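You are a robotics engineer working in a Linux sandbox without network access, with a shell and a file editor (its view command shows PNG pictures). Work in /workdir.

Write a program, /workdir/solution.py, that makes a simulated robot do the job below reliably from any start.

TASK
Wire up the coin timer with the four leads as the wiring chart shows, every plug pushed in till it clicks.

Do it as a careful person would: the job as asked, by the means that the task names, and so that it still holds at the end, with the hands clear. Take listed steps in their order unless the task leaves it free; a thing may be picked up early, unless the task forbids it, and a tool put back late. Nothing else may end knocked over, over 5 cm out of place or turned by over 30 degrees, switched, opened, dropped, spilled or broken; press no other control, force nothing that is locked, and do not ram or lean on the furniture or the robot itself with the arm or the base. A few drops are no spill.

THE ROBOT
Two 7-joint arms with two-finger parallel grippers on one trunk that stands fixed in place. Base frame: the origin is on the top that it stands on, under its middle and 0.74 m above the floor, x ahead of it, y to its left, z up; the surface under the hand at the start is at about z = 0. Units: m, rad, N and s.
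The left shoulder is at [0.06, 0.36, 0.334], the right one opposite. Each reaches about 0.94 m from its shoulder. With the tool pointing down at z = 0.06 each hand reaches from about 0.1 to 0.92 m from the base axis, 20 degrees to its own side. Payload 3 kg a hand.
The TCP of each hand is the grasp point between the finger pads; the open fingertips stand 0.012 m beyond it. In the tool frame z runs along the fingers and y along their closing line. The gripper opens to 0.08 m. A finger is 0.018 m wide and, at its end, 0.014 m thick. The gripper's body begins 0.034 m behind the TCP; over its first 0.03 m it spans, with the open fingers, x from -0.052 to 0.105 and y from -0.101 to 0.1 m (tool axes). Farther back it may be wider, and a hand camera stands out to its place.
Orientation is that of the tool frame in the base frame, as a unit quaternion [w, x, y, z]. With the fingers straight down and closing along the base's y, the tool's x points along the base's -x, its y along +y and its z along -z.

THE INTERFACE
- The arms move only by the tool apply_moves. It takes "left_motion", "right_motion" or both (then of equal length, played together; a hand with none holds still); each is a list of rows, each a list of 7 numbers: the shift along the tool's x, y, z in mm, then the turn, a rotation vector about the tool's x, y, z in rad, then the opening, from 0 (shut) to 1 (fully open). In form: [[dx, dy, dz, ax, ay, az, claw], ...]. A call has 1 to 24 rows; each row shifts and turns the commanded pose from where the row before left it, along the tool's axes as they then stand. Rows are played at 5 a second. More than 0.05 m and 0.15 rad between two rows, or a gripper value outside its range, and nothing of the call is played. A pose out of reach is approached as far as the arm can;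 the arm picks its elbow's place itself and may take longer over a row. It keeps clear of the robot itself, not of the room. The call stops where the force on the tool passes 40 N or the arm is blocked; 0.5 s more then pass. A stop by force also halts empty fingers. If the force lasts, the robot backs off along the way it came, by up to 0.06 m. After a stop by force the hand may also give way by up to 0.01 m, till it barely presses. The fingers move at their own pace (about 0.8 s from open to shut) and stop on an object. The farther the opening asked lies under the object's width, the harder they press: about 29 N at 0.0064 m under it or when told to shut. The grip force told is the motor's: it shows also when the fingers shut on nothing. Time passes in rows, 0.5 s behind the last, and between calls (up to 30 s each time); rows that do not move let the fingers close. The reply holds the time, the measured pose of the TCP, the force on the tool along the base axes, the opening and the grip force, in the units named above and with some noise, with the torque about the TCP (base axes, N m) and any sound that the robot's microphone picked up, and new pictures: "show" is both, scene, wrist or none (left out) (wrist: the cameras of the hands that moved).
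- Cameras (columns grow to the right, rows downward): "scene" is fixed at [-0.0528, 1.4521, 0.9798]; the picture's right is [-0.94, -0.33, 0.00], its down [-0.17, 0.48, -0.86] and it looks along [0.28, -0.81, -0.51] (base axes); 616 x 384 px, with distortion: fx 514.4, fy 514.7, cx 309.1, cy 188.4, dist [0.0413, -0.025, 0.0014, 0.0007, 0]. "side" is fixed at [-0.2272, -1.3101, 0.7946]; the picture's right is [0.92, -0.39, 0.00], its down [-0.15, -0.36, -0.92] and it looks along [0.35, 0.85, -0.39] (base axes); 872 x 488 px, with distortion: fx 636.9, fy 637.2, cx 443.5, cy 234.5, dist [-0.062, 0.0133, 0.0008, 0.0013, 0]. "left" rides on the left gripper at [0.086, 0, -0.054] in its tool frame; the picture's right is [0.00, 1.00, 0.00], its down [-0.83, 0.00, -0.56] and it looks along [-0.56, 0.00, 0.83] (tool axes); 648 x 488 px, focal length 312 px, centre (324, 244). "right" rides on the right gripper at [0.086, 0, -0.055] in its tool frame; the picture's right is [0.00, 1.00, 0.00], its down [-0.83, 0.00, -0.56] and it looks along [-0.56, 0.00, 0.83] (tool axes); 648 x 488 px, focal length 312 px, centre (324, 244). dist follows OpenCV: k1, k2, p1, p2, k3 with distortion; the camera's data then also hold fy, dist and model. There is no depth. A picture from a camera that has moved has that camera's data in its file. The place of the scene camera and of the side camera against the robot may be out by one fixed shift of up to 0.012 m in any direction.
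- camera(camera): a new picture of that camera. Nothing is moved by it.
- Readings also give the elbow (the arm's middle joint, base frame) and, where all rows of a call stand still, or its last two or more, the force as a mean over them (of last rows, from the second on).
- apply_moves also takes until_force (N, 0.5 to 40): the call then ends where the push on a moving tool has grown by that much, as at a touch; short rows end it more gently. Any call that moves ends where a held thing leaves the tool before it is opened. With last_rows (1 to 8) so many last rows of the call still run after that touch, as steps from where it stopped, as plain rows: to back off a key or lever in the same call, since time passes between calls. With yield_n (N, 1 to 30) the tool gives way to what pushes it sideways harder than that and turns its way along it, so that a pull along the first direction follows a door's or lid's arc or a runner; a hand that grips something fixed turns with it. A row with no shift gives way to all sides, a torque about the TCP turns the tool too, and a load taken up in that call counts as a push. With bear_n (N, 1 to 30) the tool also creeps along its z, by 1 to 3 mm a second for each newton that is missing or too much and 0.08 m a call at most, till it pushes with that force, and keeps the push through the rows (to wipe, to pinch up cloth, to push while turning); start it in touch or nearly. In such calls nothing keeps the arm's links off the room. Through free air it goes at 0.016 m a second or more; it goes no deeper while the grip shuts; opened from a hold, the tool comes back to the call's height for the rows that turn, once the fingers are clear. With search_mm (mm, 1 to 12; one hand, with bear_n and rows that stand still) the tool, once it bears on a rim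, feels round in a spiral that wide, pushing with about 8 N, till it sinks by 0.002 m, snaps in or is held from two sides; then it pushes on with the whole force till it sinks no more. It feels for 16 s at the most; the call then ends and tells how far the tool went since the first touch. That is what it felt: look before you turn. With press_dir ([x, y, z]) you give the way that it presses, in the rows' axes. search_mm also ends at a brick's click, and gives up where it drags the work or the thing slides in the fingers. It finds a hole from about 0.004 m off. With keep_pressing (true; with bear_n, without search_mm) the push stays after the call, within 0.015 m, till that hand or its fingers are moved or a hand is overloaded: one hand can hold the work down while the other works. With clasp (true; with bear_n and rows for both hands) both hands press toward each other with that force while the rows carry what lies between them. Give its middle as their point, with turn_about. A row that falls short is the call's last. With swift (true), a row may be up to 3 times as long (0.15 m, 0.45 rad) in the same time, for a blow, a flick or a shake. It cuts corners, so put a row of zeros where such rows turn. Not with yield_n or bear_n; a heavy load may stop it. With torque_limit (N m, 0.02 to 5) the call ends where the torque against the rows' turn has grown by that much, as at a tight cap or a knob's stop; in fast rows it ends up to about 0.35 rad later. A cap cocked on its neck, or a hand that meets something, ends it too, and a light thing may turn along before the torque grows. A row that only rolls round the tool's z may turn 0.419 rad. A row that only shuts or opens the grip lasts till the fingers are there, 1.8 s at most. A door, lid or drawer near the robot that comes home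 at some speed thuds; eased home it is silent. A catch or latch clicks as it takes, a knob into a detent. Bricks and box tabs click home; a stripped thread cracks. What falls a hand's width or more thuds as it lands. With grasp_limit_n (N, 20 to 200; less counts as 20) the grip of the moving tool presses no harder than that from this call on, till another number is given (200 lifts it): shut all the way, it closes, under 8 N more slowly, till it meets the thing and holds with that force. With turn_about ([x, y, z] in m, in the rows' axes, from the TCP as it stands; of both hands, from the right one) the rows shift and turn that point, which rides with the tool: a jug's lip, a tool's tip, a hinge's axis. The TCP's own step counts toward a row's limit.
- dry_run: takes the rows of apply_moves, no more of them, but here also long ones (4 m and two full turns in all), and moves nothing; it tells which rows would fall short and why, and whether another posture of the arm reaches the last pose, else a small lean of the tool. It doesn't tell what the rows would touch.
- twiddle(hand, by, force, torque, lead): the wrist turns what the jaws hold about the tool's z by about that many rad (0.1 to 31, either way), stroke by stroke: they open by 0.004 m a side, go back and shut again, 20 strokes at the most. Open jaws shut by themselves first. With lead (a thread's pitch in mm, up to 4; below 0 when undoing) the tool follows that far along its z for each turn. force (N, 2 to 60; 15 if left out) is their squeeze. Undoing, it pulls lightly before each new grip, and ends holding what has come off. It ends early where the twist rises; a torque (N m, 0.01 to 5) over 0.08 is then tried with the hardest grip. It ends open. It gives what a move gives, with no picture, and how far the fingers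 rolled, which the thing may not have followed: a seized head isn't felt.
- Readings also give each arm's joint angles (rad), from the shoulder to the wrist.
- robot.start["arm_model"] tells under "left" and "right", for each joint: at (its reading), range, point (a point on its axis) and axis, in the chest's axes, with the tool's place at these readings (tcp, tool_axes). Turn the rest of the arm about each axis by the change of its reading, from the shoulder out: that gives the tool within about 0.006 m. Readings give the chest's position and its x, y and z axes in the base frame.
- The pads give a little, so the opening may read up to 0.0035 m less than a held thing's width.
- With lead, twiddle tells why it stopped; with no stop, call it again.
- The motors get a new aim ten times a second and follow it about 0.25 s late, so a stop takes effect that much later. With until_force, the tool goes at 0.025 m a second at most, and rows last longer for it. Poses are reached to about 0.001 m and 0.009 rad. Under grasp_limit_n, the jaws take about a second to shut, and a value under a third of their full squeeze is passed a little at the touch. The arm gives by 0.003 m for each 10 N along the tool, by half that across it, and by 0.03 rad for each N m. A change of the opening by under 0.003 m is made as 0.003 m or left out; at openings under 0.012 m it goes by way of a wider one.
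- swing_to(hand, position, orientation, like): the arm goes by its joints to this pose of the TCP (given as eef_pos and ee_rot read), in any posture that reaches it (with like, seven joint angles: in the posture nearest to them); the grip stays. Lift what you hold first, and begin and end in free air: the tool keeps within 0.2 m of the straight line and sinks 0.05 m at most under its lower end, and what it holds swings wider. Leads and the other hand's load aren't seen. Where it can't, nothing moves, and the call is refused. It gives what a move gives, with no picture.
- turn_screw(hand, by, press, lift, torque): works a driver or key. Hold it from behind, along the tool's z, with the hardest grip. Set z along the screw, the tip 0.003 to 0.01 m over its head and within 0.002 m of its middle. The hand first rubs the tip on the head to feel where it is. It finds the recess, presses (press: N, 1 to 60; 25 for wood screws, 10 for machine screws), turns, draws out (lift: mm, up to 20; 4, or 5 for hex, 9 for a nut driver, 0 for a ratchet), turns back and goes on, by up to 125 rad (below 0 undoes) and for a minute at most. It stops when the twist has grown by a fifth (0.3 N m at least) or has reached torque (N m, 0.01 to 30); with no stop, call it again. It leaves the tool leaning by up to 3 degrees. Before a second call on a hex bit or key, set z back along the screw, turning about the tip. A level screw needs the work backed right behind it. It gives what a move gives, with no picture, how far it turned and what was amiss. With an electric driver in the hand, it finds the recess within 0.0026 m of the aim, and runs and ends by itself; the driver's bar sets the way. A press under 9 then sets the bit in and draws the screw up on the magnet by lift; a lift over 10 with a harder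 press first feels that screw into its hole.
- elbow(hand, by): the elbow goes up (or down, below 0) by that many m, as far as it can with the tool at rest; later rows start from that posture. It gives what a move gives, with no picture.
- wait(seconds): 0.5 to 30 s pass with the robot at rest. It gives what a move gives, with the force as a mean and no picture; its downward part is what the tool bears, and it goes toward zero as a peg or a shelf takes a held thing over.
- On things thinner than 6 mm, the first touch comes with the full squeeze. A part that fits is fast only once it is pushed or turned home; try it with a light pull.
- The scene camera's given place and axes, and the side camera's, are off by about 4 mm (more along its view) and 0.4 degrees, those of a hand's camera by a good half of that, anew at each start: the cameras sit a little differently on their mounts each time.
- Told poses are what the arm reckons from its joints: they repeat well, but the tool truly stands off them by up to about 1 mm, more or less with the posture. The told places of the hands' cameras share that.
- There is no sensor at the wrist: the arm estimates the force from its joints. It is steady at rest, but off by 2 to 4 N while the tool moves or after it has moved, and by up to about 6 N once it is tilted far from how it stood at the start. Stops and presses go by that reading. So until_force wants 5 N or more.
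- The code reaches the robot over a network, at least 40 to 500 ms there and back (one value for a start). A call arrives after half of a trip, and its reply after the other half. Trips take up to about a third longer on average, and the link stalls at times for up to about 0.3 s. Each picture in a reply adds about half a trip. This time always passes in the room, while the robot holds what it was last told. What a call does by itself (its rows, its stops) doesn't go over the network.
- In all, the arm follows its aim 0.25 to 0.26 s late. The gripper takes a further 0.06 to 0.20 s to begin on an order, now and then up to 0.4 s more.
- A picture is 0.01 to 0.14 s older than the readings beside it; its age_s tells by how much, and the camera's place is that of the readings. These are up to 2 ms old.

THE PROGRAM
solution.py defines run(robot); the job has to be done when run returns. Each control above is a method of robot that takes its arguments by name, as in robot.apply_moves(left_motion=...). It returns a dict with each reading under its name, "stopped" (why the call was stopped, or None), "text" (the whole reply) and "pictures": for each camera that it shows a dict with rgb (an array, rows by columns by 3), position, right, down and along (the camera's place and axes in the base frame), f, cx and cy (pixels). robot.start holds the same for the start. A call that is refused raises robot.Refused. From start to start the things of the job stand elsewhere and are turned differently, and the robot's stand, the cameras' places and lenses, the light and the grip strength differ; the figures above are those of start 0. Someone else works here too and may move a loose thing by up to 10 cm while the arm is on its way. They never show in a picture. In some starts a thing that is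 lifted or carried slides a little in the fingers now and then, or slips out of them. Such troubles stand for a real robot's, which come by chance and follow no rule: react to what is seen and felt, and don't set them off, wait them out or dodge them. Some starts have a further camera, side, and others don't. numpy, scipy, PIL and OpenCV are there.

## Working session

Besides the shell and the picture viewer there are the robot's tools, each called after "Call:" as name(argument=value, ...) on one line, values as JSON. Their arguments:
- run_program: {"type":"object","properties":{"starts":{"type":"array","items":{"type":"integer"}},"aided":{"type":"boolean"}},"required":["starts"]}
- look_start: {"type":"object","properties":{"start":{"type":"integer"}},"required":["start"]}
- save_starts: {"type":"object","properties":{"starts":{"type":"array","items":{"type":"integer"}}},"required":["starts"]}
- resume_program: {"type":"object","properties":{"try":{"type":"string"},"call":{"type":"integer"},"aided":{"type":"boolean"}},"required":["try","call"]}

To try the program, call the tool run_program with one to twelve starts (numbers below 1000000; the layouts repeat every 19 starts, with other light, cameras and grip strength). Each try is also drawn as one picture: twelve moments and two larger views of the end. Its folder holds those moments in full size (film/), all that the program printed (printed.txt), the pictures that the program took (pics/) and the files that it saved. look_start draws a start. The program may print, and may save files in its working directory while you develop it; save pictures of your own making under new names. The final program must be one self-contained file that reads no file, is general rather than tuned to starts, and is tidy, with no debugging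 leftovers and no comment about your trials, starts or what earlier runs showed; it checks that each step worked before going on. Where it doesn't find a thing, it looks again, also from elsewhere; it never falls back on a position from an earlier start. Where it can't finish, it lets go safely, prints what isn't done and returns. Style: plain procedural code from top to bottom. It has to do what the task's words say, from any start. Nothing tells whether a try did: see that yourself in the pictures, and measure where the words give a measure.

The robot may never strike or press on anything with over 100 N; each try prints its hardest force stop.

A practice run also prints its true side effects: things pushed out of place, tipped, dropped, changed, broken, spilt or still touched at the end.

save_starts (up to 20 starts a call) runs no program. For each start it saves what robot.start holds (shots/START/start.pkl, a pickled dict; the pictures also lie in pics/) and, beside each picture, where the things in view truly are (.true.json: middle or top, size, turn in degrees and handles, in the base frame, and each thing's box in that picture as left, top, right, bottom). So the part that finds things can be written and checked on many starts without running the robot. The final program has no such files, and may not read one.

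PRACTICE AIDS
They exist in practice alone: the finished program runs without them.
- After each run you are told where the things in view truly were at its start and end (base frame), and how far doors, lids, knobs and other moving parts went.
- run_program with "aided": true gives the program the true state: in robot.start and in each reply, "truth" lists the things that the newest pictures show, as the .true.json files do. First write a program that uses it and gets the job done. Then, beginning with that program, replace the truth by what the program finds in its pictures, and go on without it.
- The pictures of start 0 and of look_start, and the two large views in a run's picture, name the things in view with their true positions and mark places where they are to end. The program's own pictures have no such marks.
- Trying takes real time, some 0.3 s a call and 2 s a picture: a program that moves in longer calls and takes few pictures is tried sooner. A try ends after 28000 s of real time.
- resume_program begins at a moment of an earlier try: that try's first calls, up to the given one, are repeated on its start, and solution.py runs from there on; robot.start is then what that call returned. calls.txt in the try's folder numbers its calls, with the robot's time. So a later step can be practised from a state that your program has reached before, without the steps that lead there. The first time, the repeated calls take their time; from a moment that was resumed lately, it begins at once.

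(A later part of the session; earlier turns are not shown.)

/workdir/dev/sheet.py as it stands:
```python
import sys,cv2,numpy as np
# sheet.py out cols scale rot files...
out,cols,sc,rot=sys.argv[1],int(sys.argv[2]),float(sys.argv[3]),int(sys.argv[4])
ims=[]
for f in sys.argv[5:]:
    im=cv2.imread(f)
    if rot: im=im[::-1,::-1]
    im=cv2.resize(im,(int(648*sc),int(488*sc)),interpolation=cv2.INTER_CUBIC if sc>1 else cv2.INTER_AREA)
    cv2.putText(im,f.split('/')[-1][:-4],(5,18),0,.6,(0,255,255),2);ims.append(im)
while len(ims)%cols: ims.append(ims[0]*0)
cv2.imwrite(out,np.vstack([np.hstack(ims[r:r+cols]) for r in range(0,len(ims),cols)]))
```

View /workdir/dev/s.png

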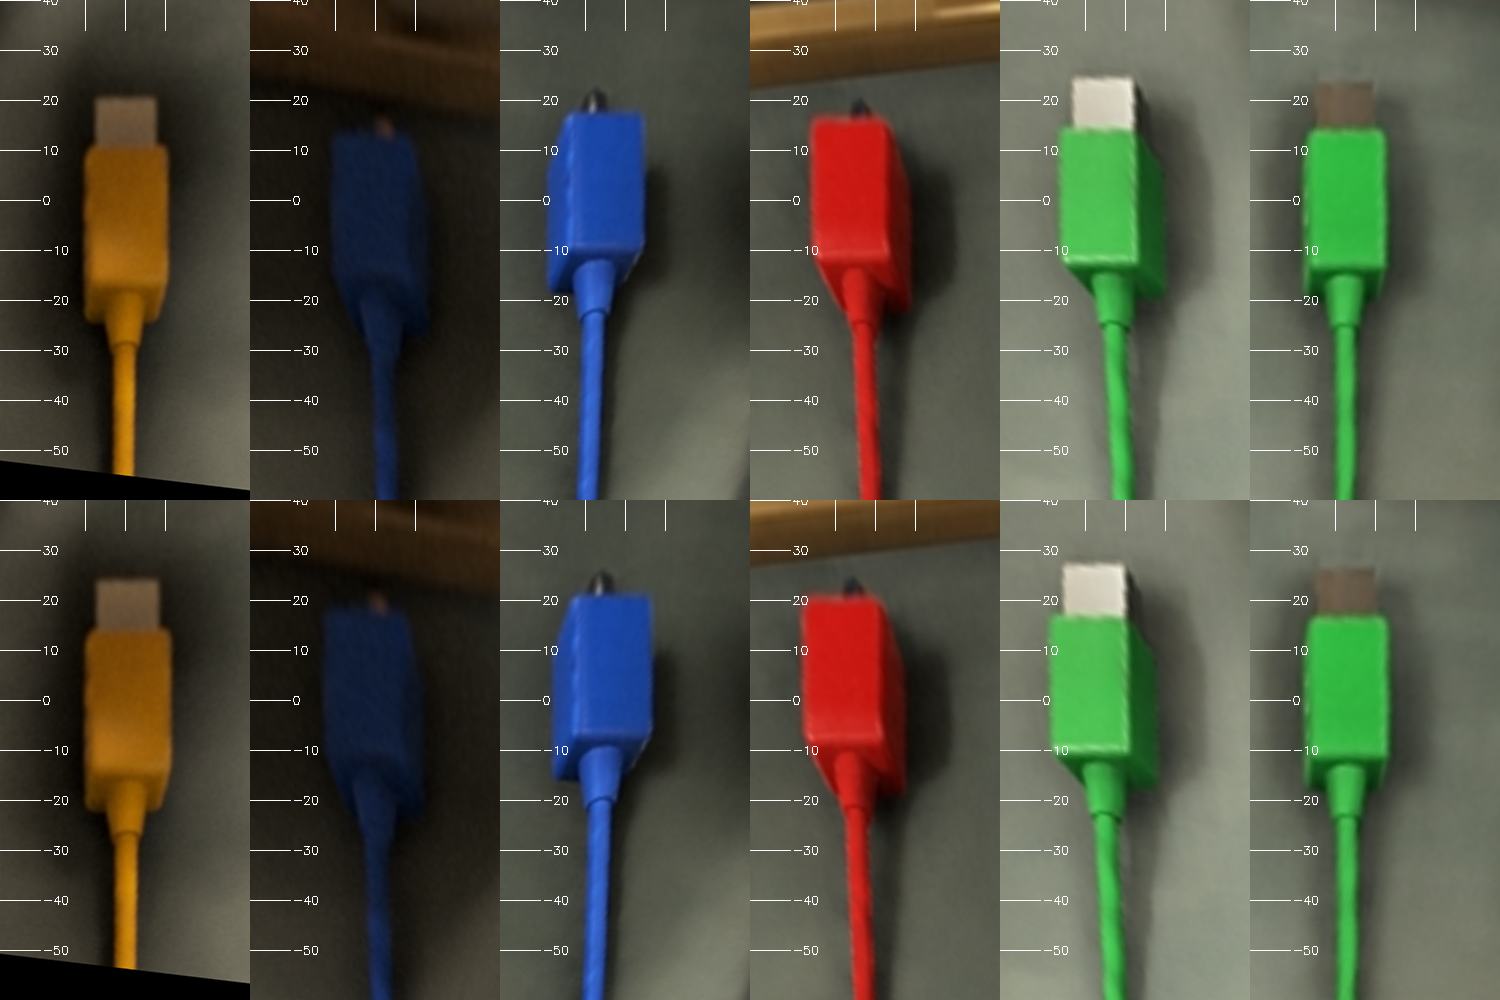

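```bash
cd /workdir; cat > dev/lib1.py <<'E'
import numpy as np, cv2, pickle, time
from scipy.spatial.transform import Rotation as Rot
LOG=open('log.txt','w')
def log(*a): print(*a,file=LOG,flush=True)
def pose(r,h):
    q=r[h+'_ee_rot']
    return np.array(r[h+'_eef_pos'],float), Rot.from_quat([q[1],q[2],q[3],q[0]]).as_matrix()
def tool(yaw=0,pitch=0,roll=0):
    return Rot.from_euler('ZXY',[yaw,roll,-pitch],degrees=True).as_matrix()@np.diag([-1.,1,-1])
def rows_to(p0,R0,p1,R1,claw,step=0.04,turn=0.13,n=None):
    rv=Rot.from_matrix(R0.T@R1).as_rotvec()
    n=n or max(1,int(np.ceil(max(np.linalg.norm(p1-p0)/step,np.linalg.norm(rv)/turn))))
    rows=[];R=R0
    for i in range(n):
        rows.append([*(R.T@(p1-p0)/n*1000),*(rv/n),claw]); R=R@Rot.from_rotvec(rv/n).as_matrix()
    return [[float(v) for v in r] for r in rows]
class A: pass
S=A()
def init(robot):
    S.robot=robot;S.r=robot.start;S.cmd={h:pose(S.r,h) for h in ('left','right')};S.claw={h:S.r[h+'_width']/0.08 for h in ('left','right')}
def rep(tag,h,p,R):
    p1,R1=pose(S.r,h)
    extra=[l for l in S.r['text'].split('\n') if not l.startswith(('left_','right_','time','chest'))]
    log(tag,h,'t',S.r['time'],p1,'err',np.round((p1-p)*1000,1),np.round(Rot.from_matrix(R1@R.T).as_rotvec()*1000),'F',S.r[h+'_force'],'w',S.r[h+'_width'],S.r[h+'_finger_force'],S.r['stopped'] or '',extra or '')
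def go(h,p,R=None,claw=None,step=0.04,turn=0.13,n=None,meas=False,**kw):
    p0,R0=pose(S.r,h) if meas else S.cmd[h]
    p=np.array(p,float);R=S.cmd[h][1] if R is None else R
    claw=min(1,S.claw[h]) if claw is None else claw;S.claw[h]=claw
    rows=rows_to(p0,R0,p,R,claw,step,turn,n)
    S.cmd[h]=(p,R)
    for i in range(0,len(rows),24):
        S.r=S.robot.apply_moves(**{h+'_motion':rows[i:i+24]},**kw)
        if S.r['stopped']: S.cmd[h]=pose(S.r,h);break
    rep('go',h,p,R)
    return S.r
def shot(c):
    r=S.robot.camera(camera=c);S.truth=r.get('truth')
    return r['pictures'][c]
E
cat dev/lib1.py > solution.py; cat >> solution.py <<'E'
def run(robot):
    init(robot)
    go('right',[0.45,-0.14,0.39],tool())
    go('right',[0.36,0.09,0.2],tool(),claw=0.3)
    go('left',[0.44,0.42,0.2],tool(-75,20))
    for pitch in (0,10,15,20,25):
        go('right',[0.385,0.09,0.052],tool(0,pitch))
        go('right',[0.44,0.09,0.052],step=0.003,until_force=5)
        if pitch in (0,20): shot('left')
        go('right',[0.385,0.09,0.052],tool(0,pitch))
    for pitch in (0,10,15,20):
        go('right',[0.385,0.2,0.052],tool(0,pitch))
        go('right',[0.44,0.2,0.052],step=0.003,until_force=5)
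        go('right',[0.385,0.2,0.052],tool(0,pitch))
    go('right',[0.36,0.0,0.1],tool(0,0))
    for pitch in (15,20,25,30):
        go('right',[0.30,-0.08,0.05],tool(0,pitch))
        go('right',[0.30,-0.08,0.005],step=0.003,until_force=5)
        if pitch in (20,): shot('left');shot('right')
        go('right',[0.30,-0.08,0.05],tool(0,pitch))
E
```

```text
(no output)
```

Call:
run_program(starts=[0], aided=true)

```text
start 0: the program ran to its end; ended at 62 s after 47 calls; force stops 0; side effects: none; picture: runs/005_start0/film.png
truly, at the start (base frame, m): green lead middle [0.263, 0.317, 0.003]; green plug middle [0.362, 0.394, 0.007], turned -81.0 degrees; green plug middle [0.382, 0.275, 0.007], turned -81.0 degrees; red lead middle [0.283, 0.088, 0.003]; red plug middle [0.398, 0.135, 0.007], turned -97.0 degrees; red plug middle [0.384, 0.016, 0.007], turned -97.0 degrees; blue lead middle [0.28, -0.008, 0.004]; blue plug middle [0.375, 0.071, 0.007], turned -79.0 degrees; blue plug middle [0.398, -0.047, 0.007], turned -79.0 degrees; yellow lead middle [0.26, -0.194, 0.003]; yellow plug middle [0.361, -0.12, 0.007], turned -83.0 degrees; yellow plug middle [0.377, -0.239, 0.007], turned -83.0 degrees; wiring chart middle [0.641, 0.073, 0.163], turned -87.0 degrees
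truly, at the end (base frame, m): green lead middle [0.263, 0.317, 0.003]; green plug middle [0.362, 0.394, 0.007], turned -81.0 degrees; green plug middle [0.382, 0.275, 0.007], turned -81.0 degrees; red lead middle [0.283, 0.088, 0.003]; red plug middle [0.398, 0.135, 0.007], turned -97.0 degrees; red plug middle [0.384, 0.016, 0.007], turned -97.0 degrees; blue lead middle [0.28, -0.009, 0.004]; blue plug middle [0.375, 0.071, 0.007], turned -79.0 degrees; blue plug middle [0.398, -0.047, 0.007], turned -79.0 degrees; yellow lead middle [0.26, -0.194, 0.003]; yellow plug middle [0.361, -0.12, 0.007], turned -83.0 degrees; yellow plug middle [0.377, -0.239, 0.007], turned -83.0 degrees; tall bamboo middle [0.365, -0.33, 0.099], turned -55.0 degrees; purple kale rosette middle [0.29, -0.345, 0.044], turned -90.0 degrees; bamboo stand middle [0.33, -0.385, 0.014], turned -90.0 degrees; short bamboo middle [0.365, -0.385, 0.069], turned -140.0 degrees
```

```bash
cd /workdir; R=$(ls -d runs/*/ | tail -1); ls $R; cat $R/log.txt; python3 dev/sheet.py dev/s.png 2 1.2 1 $(ls $R/pics/*.png | grep -v 000_)
```

```text
calls.txt
film
film.png
log.txt
pics
printed.txt
solution.py
go right t 1.7 [ 0.45   -0.1399  0.3898] err [ 0.   0.1 -0.2] [ 0. -2.  0.] F [1.0, 1.1, 1.2] w 0.0801 0.0  ["right joints allow a turn about the tool's z of: [1.745, -5.061]"]
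go right t 3.9 [0.3597 0.0907 0.1995] err [-0.3  0.7 -0.5] [ 0. -2. -4.] F [-1.3, 1.3, 0.0] w 0.0245 0.1  ["right joints allow a turn about the tool's z of: [1.047, -5.236]"]
go left t 6.6 [0.4404 0.4198 0.1995] err [ 0.4 -0.2 -0.5] [ 1. -4.  2.] F [4.5, 2.8, 0.5] w 0.0801 0.2  ["left joints allow a turn about the tool's z of: [2.793, -4.014]"]
go right t 8.0 [0.3851 0.0909 0.0513] err [ 0.1  0.9 -0.7] [ 2.  0. -2.] F [-1.1, 1.9, -0.8] w 0.0245 0.0  ["right joints allow a turn about the tool's z of: [1.745, -5.236]"]
go right t 9.2 [0.3886 0.0904 0.0514] err [-51.4   0.4  -0.6] [ 4. -6. -2.] F [-1.1, -0.4, 1.1] w 0.0245 0.0 stopped in row 3 (right hand): the force on the tool changed by as much as was asked; the commanded pose now lies on the row's line, as far along as the tool got ["right joints allow a turn about the tool's z of: [1.745, -5.236]", "stopped in row 3 (right hand): the force on the tool changed by as much as was asked; the commanded pose now lies on the row's line, as far along as the tool got"]
go right t 10.1 [0.3852 0.0903 0.0521] err [0.2 0.3 0.1] [ 0.  6. -2.] F [-0.1, 1.0, 0.4] w 0.0245 0.1  ["right joints allow a turn about the tool's z of: [1.745, -5.236]"]
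go right t 11.0 [0.3852 0.0898 0.0519] err [ 0.2 -0.2 -0.1] [-4.  6.  4.] F [-0.8, -0.2, -0.7] w 0.0245 0.0  ["right joints allow a turn about the tool's z of: [1.745, -5.411]"]
go right t 12.8 [0.3967 0.09   0.0525] err [-43.3   0.    0.5] [-6.  4.  3.] F [-0.6, 0.9, 0.7] w 0.0245 0.1 stopped in row 6 (right hand): the force on the tool changed by as much as was asked; the commanded pose now lies on the row's line, as far along as the tool got ["right joints allow a turn about the tool's z of: [1.745, -5.411]", "stopped in row 6 (right hand): the force on the tool changed by as much as was asked; the commanded pose now lies on the row's line, as far along as the tool got"]
go right t 13.6 [0.385  0.0891 0.0517] err [ 0.  -0.9 -0.3] [ 2.  2. -4.] F [0.9, -0.1, -0.2] w 0.0245 0.0  ["right joints allow a turn about the tool's z of: [1.745, -5.411]"]
go right t 14.4 [0.3851 0.0903 0.0524] err [0.1 0.3 0.4] [ 4. -1. -3.] F [0.9, 1.5, 0.4] w 0.0245 0.1  ["right joints allow a turn about the tool's z of: [1.571, -5.585]"]
go right t 16.5 [0.4018 0.0905 0.0521] err [-38.2   0.5   0.1] [ 4. -1. -1.] F [-0.3, 0.5, 1.2] w 0.0245 0.1 stopped in row 8 (right hand): the force on the tool changed by as much as was asked; the commanded pose now lies on the row's line, as far along as the tool got ["right joints allow a turn about the tool's z of: [1.745, -5.411]", "stopped in row 8 (right hand): the force on the tool changed by as much as was asked; the commanded pose now lies on the row's line, as far along as the tool got"]
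go right t 17.2 [0.3855 0.0899 0.052 ] err [ 0.5 -0.1  0. ] [ 4. -1. -1.] F [0.9, -0.4, 0.4] w 0.0245 0.1  ["right joints allow a turn about the tool's z of: [1.571, -5.585]"]
go right t 18.0 [0.3851 0.0892 0.0525] err [ 0.1 -0.8  0.5] [ 3.  3. -4.] F [0.2, 0.5, 1.5] w 0.0245 0.0  ["right joints allow a turn about the tool's z of: [1.571, -5.585]"]
go right t 20.5 [0.4067 0.0895 0.052 ] err [-33.3  -0.5   0. ] [ 3.  3. -4.] F [-0.4, 0.1, 0.5] w 0.0245 0.0 stopped in row 10 (right hand): the force on the tool changed by as much as was asked; the commanded pose now lies on the row's line, as far along as the tool got ["right joints allow a turn about the tool's z of: [1.571, -5.585]", "stopped in row 10 (right hand): the force on the tool changed by as much as was asked; the commanded pose now lies on the row's line, as far along as the tool got"]
go right t 21.3 [0.3847 0.0893 0.0519] err [-0.3 -0.7 -0.1] [-5. -1.  3.] F [0.9, 0.5, -0.4] w 0.0245 0.1  ["right joints allow a turn about the tool's z of: [1.571, -5.585]"]
go right t 22.1 [0.3848 0.0894 0.0518] err [-0.2 -0.6 -0.2] [-3. -1.  3.] F [-0.4, -0.5, -0.8] w 0.0245 0.0  ["right joints allow a turn about the tool's z of: [1.396, -5.76]"]
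go right t 25.1 [0.4125 0.0902 0.0525] err [-27.5   0.2   0.5] [-5. -5.  3.] F [-1.0, 1.0, 0.5] w 0.0245 0.1 stopped in row 12 (right hand): the force on the tool changed by as much as was asked; the commanded pose now lies on the row's line, as far along as the tool got ["right joints allow a turn about the tool's z of: [1.571, -5.585]", "stopped in row 12 (right hand): the force on the tool changed by as much as was asked; the commanded pose now lies on the row's line, as far along as the tool got"]
go right t 25.8 [0.3854 0.0897 0.052 ] err [ 0.4 -0.3  0. ] [ 2.  7. -2.] F [0.6, 0.1, 1.0] w 0.0245 0.1  ["right joints allow a turn about the tool's z of: [1.396, -5.76]"]
go right t 27.2 [0.3843 0.2005 0.052 ] err [-0.7  0.5  0. ] [2. 6. 4.] F [-1.3, 0.9, 0.7] w 0.0245 0.0  ["right joints allow a turn about the tool's z of: [1.571, -5.236]"]
go right t 28.3 [0.3881 0.1999 0.0521] err [-51.9  -0.1   0.1] [6. 4. 2.] F [-0.6, 1.0, -0.3] w 0.0245 0.1 stopped in row 3 (right hand): the force on the tool changed by as much as was asked; the commanded pose now lies on the row's line, as far along as the tool got ["right joints allow a turn about the tool's z of: [1.571, -5.236]", "stopped in row 3 (right hand): the force on the tool changed by as much as was asked; the commanded pose now lies on the row's line, as far along as the tool got"]
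go right t 29.1 [0.3852 0.1999 0.0516] err [ 0.2 -0.1 -0.4] [-4.  0.  2.] F [-0.2, -0.2, -1.4] w 0.0245 0.1  ["right joints allow a turn about the tool's z of: [1.571, -5.236]"]
go right t 30.0 [0.3856 0.1994 0.0517] err [ 0.6 -0.6 -0.3] [-4.  2. -0.] F [0.5, 0.1, 0.0] w 0.0245 0.0  ["right joints allow a turn about the tool's z of: [1.396, -5.411]"]
go right t 31.8 [0.3969 0.2003 0.0521] err [-43.1   0.3   0.1] [-4.  0.  2.] F [-0.7, 0.3, -1.2] w 0.0245 0.0 stopped in row 6 (right hand): the force on the tool changed by as much as was asked; the commanded pose now lies on the row's line, as far along as the tool got ["right joints allow a turn about the tool's z of: [1.396, -5.411]", "stopped in row 6 (right hand): the force on the tool changed by as much as was asked; the commanded pose now lies on the row's line, as far along as the tool got"]
go right t 32.5 [0.3848 0.1993 0.0515] err [-0.2 -0.7 -0.5] [-4.  0.  2.] F [-0.5, 0.8, 1.4] w 0.0245 0.1  ["right joints allow a turn about the tool's z of: [1.396, -5.411]"]
go right t 33.3 [0.3847 0.1998 0.0523] err [-0.3 -0.2  0.3] [ 0.  1. -2.] F [1.9, 0.2, 0.7] w 0.0245 0.1  ["right joints allow a turn about the tool's z of: [1.222, -5.411]"]
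go right t 35.4 [0.4018 0.1999 0.0516] err [-38.2  -0.1  -0.4] [ 0.  1. -2.] F [-0.5, -0.4, 0.4] w 0.0245 0.0 stopped in row 8 (right hand): the force on the tool changed by as much as was asked; the commanded pose now lies on the row's line, as far along as the tool got ["right joints allow a turn about the tool's z of: [1.396, -5.411]", "stopped in row 8 (right hand): the force on the tool changed by as much as was asked; the commanded pose now lies on the row's line, as far along as the tool got"]
go right t 36.1 [0.3859 0.1993 0.0528] err [ 0.9 -0.7  0.8] [ 0.  1. -2.] F [-0.2, -0.2, 0.2] w 0.0245 0.0  ["right joints allow a turn about the tool's z of: [1.222, -5.411]"]
go right t 36.9 [0.3847 0.1996 0.0533] err [-0.3 -0.4  1.3] [-2. -3. -2.] F [0.1, -0.3, -0.7] w 0.0245 0.0  ["right joints allow a turn about the tool's z of: [1.222, -5.585]"]
go right t 39.4 [0.4072 0.2    0.0522] err [-32.8   0.    0.2] [-2. -3. -0.] F [0.2, 1.2, -0.3] w 0.0245 0.1 stopped in row 10 (right hand): the force on the tool changed by as much as was asked; the commanded pose now lies on the row's line, as far along as the tool got ["right joints allow a turn about the tool's z of: [1.222, -5.411]", "stopped in row 10 (right hand): the force on the tool changed by as much as was asked; the commanded pose now lies on the row's line, as far along as the tool got"]
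go right t 40.1 [0.3852 0.1994 0.0519] err [ 0.2 -0.6 -0.1] [-2. -3. -2.] F [1.5, 0.5, -0.4] w 0.0245 0.1  ["right joints allow a turn about the tool's z of: [1.222, -5.585]"]
go right t 41.9 [ 3.593e-01 -3.000e-04  9.970e-02] err [-0.7 -0.3 -0.3] [ 6. -4.  2.] F [0.4, 0.4, -0.4] w 0.0245 0.0  ["right joints allow a turn about the tool's z of: [1.222, -5.236]"]
go right t 43.4 [ 0.2994 -0.0798  0.05  ] err [-0.6  0.2  0. ] [ 2.  3. -2.] F [1.2, -0.3, 0.9] w 0.0245 0.0  ["right joints allow a turn about the tool's z of: [2.094, -5.76]"]
go right t 46.7 [ 0.3    -0.0797  0.0175] err [ 0.   0.3 12.5] [ 0.  3. -2.] F [-0.9, 2.4, 2.0] w 0.0245 0.3 stopped in row 14 (right hand): the force on the tool changed by as much as was asked; the commanded pose now lies on the row's line, as far along as the tool got ["right joints allow a turn about the tool's z of: [2.269, -6.109]", "stopped in row 14 (right hand): the force on the tool changed by as much as was asked; the commanded pose now lies on the row's line, as far along as the tool got"]
go right t 47.4 [ 0.2996 -0.0808  0.0489] err [-0.4 -0.8 -1.1] [-2.  3. -2.] F [0.0, 0.2, -1.5] w 0.0245 0.1  ["right joints allow a turn about the tool's z of: [2.094, -5.76]"]
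go right t 48.2 [ 0.2998 -0.0806  0.0497] err [-0.2 -0.6 -0.3] [-1. -1.  4.] F [-0.3, 2.0, 0.5] w 0.0245 0.1  ["right joints allow a turn about the tool's z of: [2.269, -6.109]"]
go right t 51.5 [ 0.2993 -0.0795  0.0179] err [-0.7  0.5 12.9] [-1. -1.  4.] F [2.4, 1.0, 3.7] w 0.0245 0.0 stopped in row 14 (right hand): the force on the tool changed by as much as was asked; the commanded pose now lies on the row's line, as far along as the tool got ["right joints allow a turn about the tool's z of: [2.094, -1.745]", "stopped in row 14 (right hand): the force on the tool changed by as much as was asked; the commanded pose now lies on the row's line, as far along as the tool got"]
go right t 52.4 [ 0.2998 -0.0812  0.0497] err [-0.2 -1.2 -0.3] [ 1.  1. -4.] F [0.1, -0.7, 0.8] w 0.0245 0.0  ["right joints allow a turn about the tool's z of: [2.269, -6.109]"]
go right t 53.2 [ 0.3001 -0.0809  0.0497] err [ 0.1 -0.9 -0.3] [-1. -3. -4.] F [1.3, -0.8, 1.2] w 0.0245 0.1  ["right joints allow a turn about the tool's z of: [2.094, -1.92]"]
go right t 56.5 [ 0.3    -0.0803  0.0184] err [ 0.  -0.3 13.4] [ 1. -3. -4.] F [0.2, 1.2, 3.6] w 0.0245 0.3 stopped in row 14 (right hand): the force on the tool changed by as much as was asked; the commanded pose now lies on the row's line, as far along as the tool got ["right joints allow a turn about the tool's z of: [1.92, -1.222]", "stopped in row 14 (right hand): the force on the tool changed by as much as was asked; the commanded pose now lies on the row's line, as far along as the tool got"]
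go right t 57.2 [ 0.2991 -0.0807  0.0497] err [-0.9 -0.7 -0.3] [-4.  7. -1.] F [1.3, 0.3, 0.6] w 0.0245 0.1  ["right joints allow a turn about the tool's z of: [2.094, -2.094]"]
go right t 58.0 [ 0.299  -0.0802  0.0501] err [-1.  -0.2  0.1] [ 1. -0. -2.] F [-1.5, 1.5, 1.2] w 0.0245 0.0  ["right joints allow a turn about the tool's z of: [1.92, -1.92]"]
go right t 61.2 [ 0.2991 -0.0806  0.0184] err [-0.9 -0.6 13.4] [ 1. -0. -2.] F [-0.5, -0.1, 4.2] w 0.0245 0.0 stopped in row 13 (right hand): the force on the tool changed by as much as was asked; the commanded pose now lies on the row's line, as far along as the tool got ["right joints allow a turn about the tool's z of: [1.745, -0.698]", "stopped in row 13 (right hand): the force on the tool changed by as much as was asked; the commanded pose now lies on the row's line, as far along as the tool got"]
go right t 62.1 [ 0.3002 -0.0798  0.0497] err [ 0.2  0.2 -0.3] [-1.  2.  2.] F [-0.8, 2.2, 0.1] w 0.0245 0.0  ["right joints allow a turn about the tool's z of: [1.92, -2.094]"]
```

View /workdir/dev/s.png

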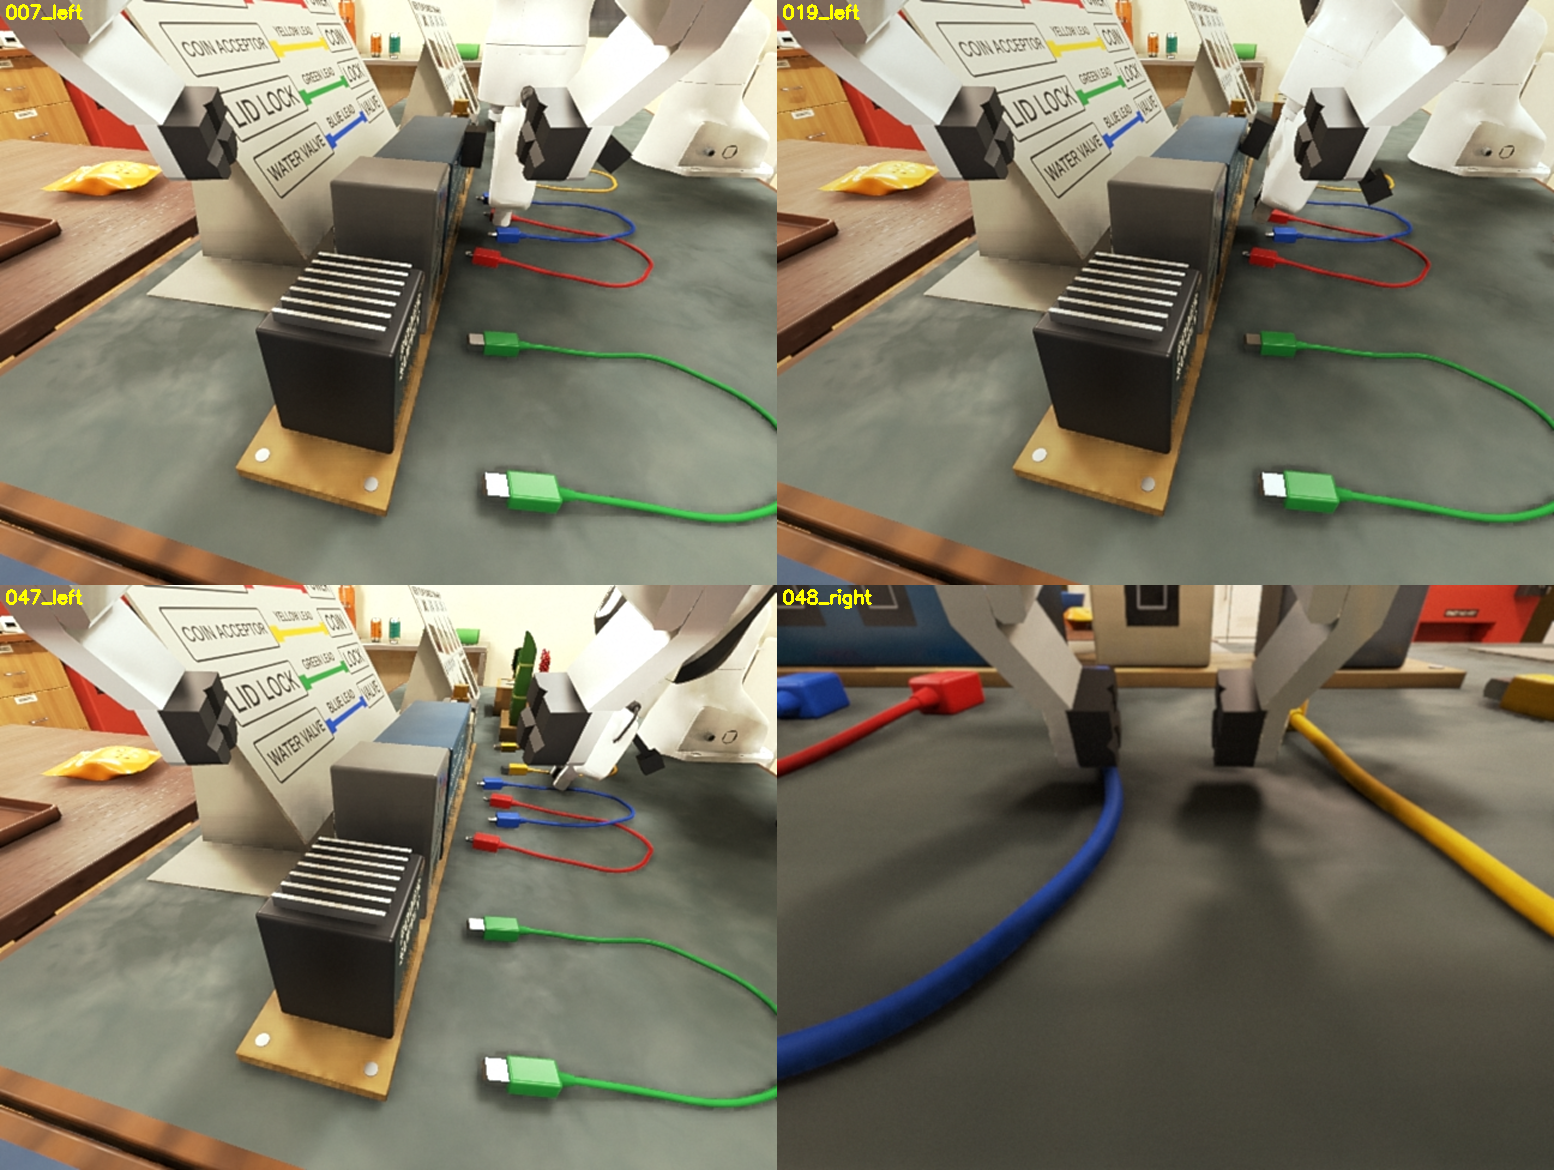

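```bash
cd /workdir; python3 - <<'E'
s=open('dev/lib1.py').read()
s=s.replace("('left_','right_','time','chest')","('left','right','time','chest','stopped')").replace("S.r['stopped'] or ''","(S.r['stopped'] or '')[:90]")
s+='''
def hd(a): return np.array([np.cos(np.radians(a)),np.sin(np.radians(a)),0])
def pick(h,c,yaw,front,pitch=30,back=0.025):
    R=tool(yaw,pitch);p=np.array([*c,0.0162])+hd(yaw)*(front-back)
    go(h,p+[0,0,0.06]-hd(yaw)*0.02,R,claw=0.4);shot(h)
    go(h,p+[0,0,0.02],R)
    go(h,p,R,step=0.007);shot(h)
    go(h,p,R,claw=0,n=2)
    go(h,p+[0,0,0.035],R,step=0.015);shot(h)
def plugs():
    return [(t['name'][0],t['centre'],t['yaw'],t['tilt']) for t in S.truth['things'] if 'plug' in t['name']] if isinstance(S.truth,dict) else [(t['name'][0],t['centre'],t['yaw'],t['tilt']) for t in S.truth if 'plug' in t['name']]
'''
open('dev/lib1.py','w').write(s)
E
cat dev/lib1.py > solution.py; cat >> solution.py <<'E'
def run(robot):
    init(robot)
    go('right',[0.45,-0.14,0.39],tool())
    go('left',[0.44,0.42,0.2],tool(-75,20))
    go('right',[0.36,0.0,0.2],tool(),claw=0.3)
    h='right'
    for c,yaw,front,tip,y in [((0.398,-0.047),11,0.015,0.008,0.022),((0.361,-0.12),7,0.013,0.012,0.070)]:
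        pick(h,c,yaw,front);log(plugs())
        R=tool(0,30);z=0.042+0.0162-0.007;x0=0.441-0.025
        go(h,[x0-0.04,y,z],R,step=0.02);shot(h);log(plugs())
        go(h,[x0-tip-0.003,y,z],R,step=0.01);shot(h);shot('left');log(plugs())
        for d in np.arange(-tip,0.0061,0.002):
            go(h,[x0+d,y,z],R,until_force=30)
            if S.r['stopped'] or abs(S.r[h+'_force'][0])>28: break
        shot(h);shot('left');log(plugs())
        p=pose(S.r,h)[0]
        go(h,p,R,claw=0.35,n=3)
        go(h,p+[-0.02,0,0.04],R,step=0.015);shot(h);log(plugs())
E
```

```text
(no output)
```

Call:
run_program(starts=[0], aided=true)

```text
start 0: the program ran to its end; ended at 48 s after 56 calls; force stops 0; side effects: none; picture: runs/006_start0/film.png
truly, at the start (base frame, m): green lead middle [0.263, 0.317, 0.003]; green plug middle [0.362, 0.394, 0.007], turned -81.0 degrees; green plug middle [0.382, 0.275, 0.007], turned -81.0 degrees; red lead middle [0.283, 0.088, 0.003]; red plug middle [0.398, 0.135, 0.007], turned -97.0 degrees; red plug middle [0.384, 0.016, 0.007], turned -97.0 degrees; blue lead middle [0.28, -0.008, 0.004]; blue plug middle [0.375, 0.071, 0.007], turned -79.0 degrees; blue plug middle [0.398, -0.047, 0.007], turned -79.0 degrees; yellow lead middle [0.26, -0.194, 0.003]; yellow plug middle [0.361, -0.12, 0.007], turned -83.0 degrees; yellow plug middle [0.377, -0.239, 0.007], turned -83.0 degrees; wiring chart middle [0.641, 0.073, 0.163], turned -87.0 degrees
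truly, at the end (base frame, m): green lead middle [0.263, 0.317, 0.003]; green plug middle [0.362, 0.394, 0.007], turned -81.0 degrees; green plug middle [0.382, 0.275, 0.007], turned -81.0 degrees; red lead middle [0.283, 0.088, 0.003]; red plug middle [0.398, 0.135, 0.007], turned -97.0 degrees; red plug middle [0.384, 0.015, 0.007], turned -97.0 degrees; blue lead middle [0.288, 0.036, 0.007]; blue plug middle [0.375, 0.075, 0.007], turned -101.0 degrees; blue plug middle [0.413, 0.025, 0.017], turned -73.0 degrees; yellow lead middle [0.26, -0.194, 0.003]; yellow plug middle [0.361, -0.12, 0.007], turned -83.0 degrees; yellow plug middle [0.377, -0.239, 0.007], turned -83.0 degrees; wiring chart middle [0.641, 0.073, 0.163], turned -87.0 degrees; chestnut jelly bar middle [0.29, 0.74, 0.012], turned -95.0 degrees; tall bamboo middle [0.365, -0.33, 0.099], turned -55.0 degrees; purple kale rosette middle [0.29, -0.345, 0.044], turned -90.0 degrees
```

```bash
cd /workdir; R=$(ls -d runs/*/ | tail -1); cat $R/log.txt | sed 's/go right //' | python3 -c "
import sys
for l in sys.stdin:
    if l.startswith('[('): print([p for p in eval(l) if p[1][2]>0.01])
    else: print(l.rstrip())"; python3 dev/sheet.py dev/s.png 4 0.75 1 $(ls $R/pics/*right.png | grep -v 000_)
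```

```text
t 2.4 [ 0.4508 -0.1395  0.3895] err [ 0.8  0.5 -0.5] [0. 0. 0.] F [1.2, 0.4, 0.7] w 0.0801 0.0
go left t 5.1 [0.4399 0.4205 0.1999] err [-0.1  0.5 -0.1] [-0. -3. -1.] F [2.1, 1.2, 0.7] w 0.0801 0.1
t 7.8 [ 3.611e-01 -2.000e-04  2.002e-01] err [ 1.1 -0.2  0.2] [ 2.  0. -2.] F [0.0, 1.0, -0.2] w 0.0245 0.0
t 11.2 [ 0.3684 -0.0526  0.0769] err [-0.2  0.1  0.7] [ 5. -0. -2.] F [0.9, 0.0, 0.5] w 0.0325 0.0
t 12.2 [ 0.3887 -0.0493  0.0364] err [ 0.5 -0.4  0.2] [ 4. -1. -4.] F [-0.9, -0.4, 0.3] w 0.0325 0.0
t 13.4 [ 0.3888 -0.0489  0.0167] err [0.6 0.  0.5] [ 5. -0. -2.] F [2.1, -0.1, 0.8] w 0.0325 0.1
t 14.8 [ 0.3887 -0.049   0.0167] err [ 0.5 -0.1  0.5] [ 5. -0. -2.] F [2.1, -0.1, 1.0] w 0.0154 28.8
t 16.8 [ 0.3884 -0.0483  0.0511] err [ 0.2  0.6 -0.1] [ 4. -1. -4.] F [-0.1, 0.6, 0.8] w 0.0154 28.6
[('b', [0.398, -0.047, 0.041], -80.0, 90)]
t 18.2 [0.3762 0.0223 0.0513] err [0.2 0.3 0.1] [ 2. -0.  1.] F [0.2, 0.1, 0.6] w 0.015 28.5
[('b', [0.386, 0.022, 0.041], -91.0, 90)]
t 19.4 [0.4051 0.0221 0.0519] err [0.1 0.1 0.7] [ 1. -0.  2.] F [-1.7, 0.4, -0.2] w 0.015 29.6
[('b', [0.415, 0.022, 0.042], -91.0, 90)]
t 20.4 [0.4073 0.0225 0.0515] err [-0.7  0.5  0.3] [-1.  2.  2.] F [-1.1, -0.5, 0.7] w 0.015 28.7
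t 21.1 [0.4074 0.0225 0.0515] err [-2.6  0.5  0.3] [1. 2. 4.] F [-5.1, -0.4, 1.4] w 0.015 28.7
t 21.9 [0.4074 0.0224 0.0516] err [-4.6  0.4  0.4] [0. 4. 6.] F [-10.9, -1.2, 1.8] w 0.015 29.2
t 22.6 [0.4074 0.0225 0.0516] err [-6.6  0.5  0.4] [-3.  6.  3.] F [-16.3, -3.6, 2.8] w 0.015 29.4
t 23.4 [0.4075 0.0225 0.0517] err [-8.5  0.5  0.5] [-3.  8.  5.] F [-21.8, -4.6, 3.5] w 0.015 29.1
t 24.1 [0.4075 0.0226 0.0517] err [-10.5   0.6   0.5] [-5. 10.  5.] F [-27.3, -6.7, 4.5] w 0.015 29.0
t 24.9 [0.4076 0.0226 0.0518] err [-12.4   0.6   0.6] [-7. 12.  4.] F [-33.1, -7.3, 5.2] w 0.015 29.0
[('b', [0.417, 0.022, 0.042], -90.0, 89)]
t 26.2 [0.4079 0.0229 0.0517] err [ 0.3  0.3 -0.1] [ 2.  2. -1.] F [0.2, 1.6, 0.0] w 0.0283 0.2
t 27.4 [0.3875 0.0227 0.0915] err [-0.1  0.1 -0.3] [ 2.  2. -1.] F [0.8, 1.0, 0.4] w 0.0283 0.0
[('b', [0.413, 0.025, 0.017], -73.0, 87)]
t 28.8 [ 0.329  -0.1238  0.0765] err [-0.2  0.1  0.3] [ 6. -1. -5.] F [0.1, -0.1, -0.6] w 0.0322 0.1
t 29.9 [ 0.3491 -0.1206  0.037 ] err [0.  0.9 0.8] [-1. -1.  4.] F [0.2, -1.5, 0.8] w 0.0322 0.1
t 30.8 [ 0.3495 -0.1208  0.0309] err [ 0.4  0.7 14.7] [-2.  0. -7.] F [0.4, -1.3, 0.4] w 0.0322 0.0
t 32.2 [ 0.3494 -0.1209  0.0308] err [ 0.3  0.6 14.6] [-2.  0. -7.] F [0.3, -1.3, 0.3] w 0.0 20.9
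t 33.4 [ 0.3494 -0.1206  0.0661] err [ 0.3  0.9 14.9] [-1.  1. -4.] F [1.9, 0.2, 0.4] w 0.0 21.5
[('b', [0.413, 0.025, 0.017], -73.0, 87)]
t 36.2 [0.3762 0.0705 0.0654] err [ 0.2  0.5 14.2] [-4. -0. -1.] F [0.4, -0.8, 0.7] w 0.0 21.4
[('b', [0.413, 0.025, 0.017], -73.0, 87)]
t 37.4 [0.4011 0.0702 0.0647] err [ 0.1  0.2 13.5] [-4. -0. -1.] F [0.5, 1.3, 0.2] w 0.0 21.0
[('b', [0.413, 0.025, 0.017], -73.0, 87)]
t 38.3 [0.4037 0.0704 0.065 ] err [-0.3  0.4 13.8] [-4. -2. -1.] F [0.2, 0.0, 0.4] w 0.0 21.3
t 39.1 [0.4065 0.0704 0.0652] err [ 0.5  0.4 14. ] [-4. -2. -1.] F [0.8, 0.7, -0.1] w 0.0 21.3
t 39.9 [0.4083 0.0701 0.0651] err [ 0.3  0.1 13.9] [-4. -2. -1.] F [0.5, 0.1, -0.4] w 0.0 21.7
t 40.6 [0.4108 0.0703 0.065 ] err [ 0.8  0.3 13.8] [-4. -2. -1.] F [-0.3, 0.0, 0.8] w 0.0 21.3
t 41.4 [0.4126 0.0702 0.0649] err [ 0.6  0.2 13.7] [-4. -2. -1.] F [-0.5, 1.0, 0.5] w 0.0 21.3
t 42.1 [0.4141 0.0709 0.0651] err [ 0.1  0.9 13.9] [-4. -0. -1.] F [-0.7, 1.0, -0.5] w 0.0 21.6
t 42.9 [0.4165 0.0704 0.0651] err [ 0.5  0.4 13.9] [-4. -2. -1.] F [0.6, 0.0, -0.8] w 0.0 20.7
t 43.6 [0.4183 0.0702 0.0651] err [ 0.3  0.2 13.9] [-3. -0. -3.] F [1.7, 0.1, -0.1] w 0.0 21.8
t 44.4 [0.4204 0.0708 0.0649] err [ 0.4  0.8 13.7] [-3. -0. -3.] F [-0.1, -0.4, 1.2] w 0.0 21.3
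t 45.2 [0.4209 0.0704 0.0648] err [-1.1  0.4 13.6] [-4. -2. -1.] F [0.7, 1.0, 0.4] w 0.0 21.4
[('b', [0.413, 0.025, 0.017], -73.0, 87)]
t 46.5 [0.4208 0.0708 0.0783] err [-0.1  0.4 13.5] [-4. -2. -1.] F [-0.3, 0.9, -0.1] w 0.028 0.1
t 47.6 [0.4005 0.0708 0.1184] err [-0.4  0.4 13.6] [-2. -0. -1.] F [0.0, 0.3, -0.6] w 0.028 0.0
[('b', [0.413, 0.025, 0.017], -73.0, 87)]
```

View /workdir/dev/s.png

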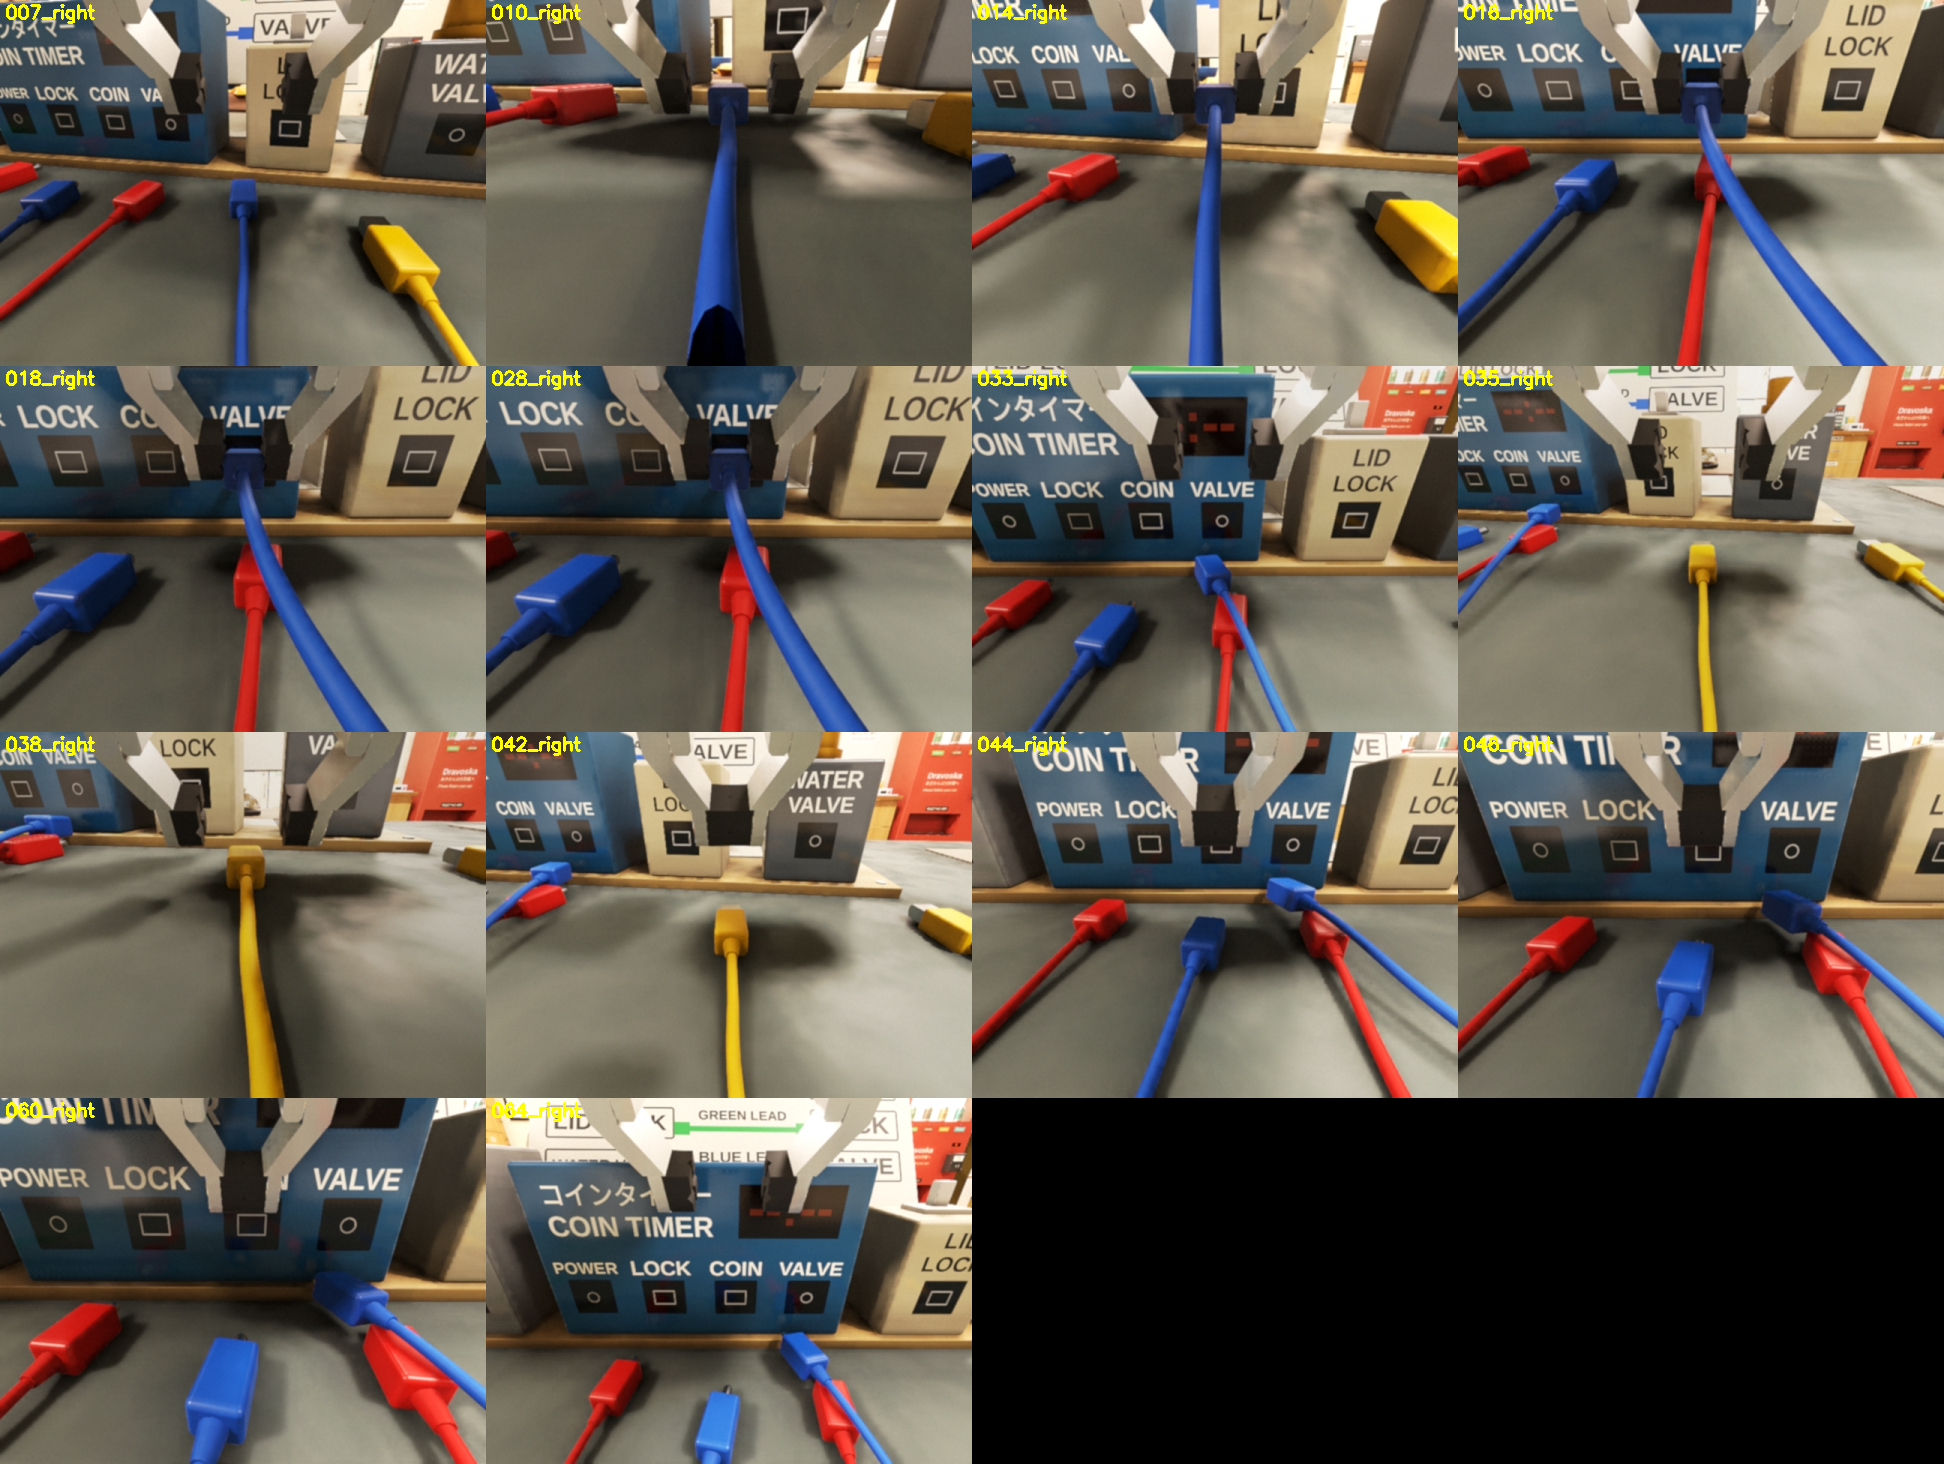

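```bash
cd /workdir; cat dev/lib1.py > solution.py; cat >> solution.py <<'E'
def brief(t): return [l for l in t.split('\n') if not l.startswith(('left_','right_e','right_f','right_m','right_w','chest'))]
def run(robot):
    init(robot)
    go('right',[0.45,-0.14,0.39],tool())
    go('left',[0.44,0.42,0.2],tool(-75,20))
    go('right',[0.36,0.0,0.2],tool(),claw=0.3)
    h='right'
    for tgt,R in [([0.349,-0.121,0.016],tool(7,30)),([0.30,-0.25,0.016],tool(7,30)),([0.41,0.45,0.05],tool(0,30)),([0.41,-0.18,0.05],tool(0,30))]:
        r=robot.dry_run(right_motion=rows_to(*S.cmd[h],np.array(tgt),R,0.3,n=3));log({k:v for k,v in r.items() if k not in('truth',)})
    for c,yaw,front,tip,y in [((0.398,-0.047),11,0.015,0.008,0.022)]:
        pick(h,c,yaw,front);log(plugs())
        R=tool(0,30);z=0.042+0.0162-0.007;x0=0.441-0.025
        go(h,[x0-0.04,y,z],R,step=0.02)
        go(h,[x0-tip-0.003,y,z],R,step=0.01);log(brief(S.r['text']))
        S.r=robot.apply_moves(right_motion=[[0,0,0,0,0,0,0]]*5,bear_n=20,search_mm=4,press_dir=[float(v) for v in R.T@[1,0,0]]);log(brief(S.r['text']));rep('search',h,*S.cmd[h]);log(S.r.keys())
        shot(h);shot('left');log(plugs())
        S.cmd[h]=pose(S.r,h);p=S.cmd[h][0]
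        go(h,p,R,claw=0.35,n=3)
        go(h,p+[-0.02,0,0.04],R,step=0.015);shot(h);log(plugs())
    go(h,[0.33,-0.1238,0.0765],tool(7,30));log(brief(S.r['text']))
    go(h,[0.349,-0.121,0.016],tool(7,30),step=0.01);log(brief(S.r['text']))
E
cat > dev/show.py <<'E'
import sys,glob
R=sorted(glob.glob('/workdir/runs/*/'))[-1] if len(sys.argv)<2 else sys.argv[1]
for l in open(R+'/log.txt'):
    if l.startswith('[('): print([p for p in eval(l) if p[1][2]>0.01])
    else: print(l.rstrip().replace('go right ',''))
E
```

```text
(no output)
```

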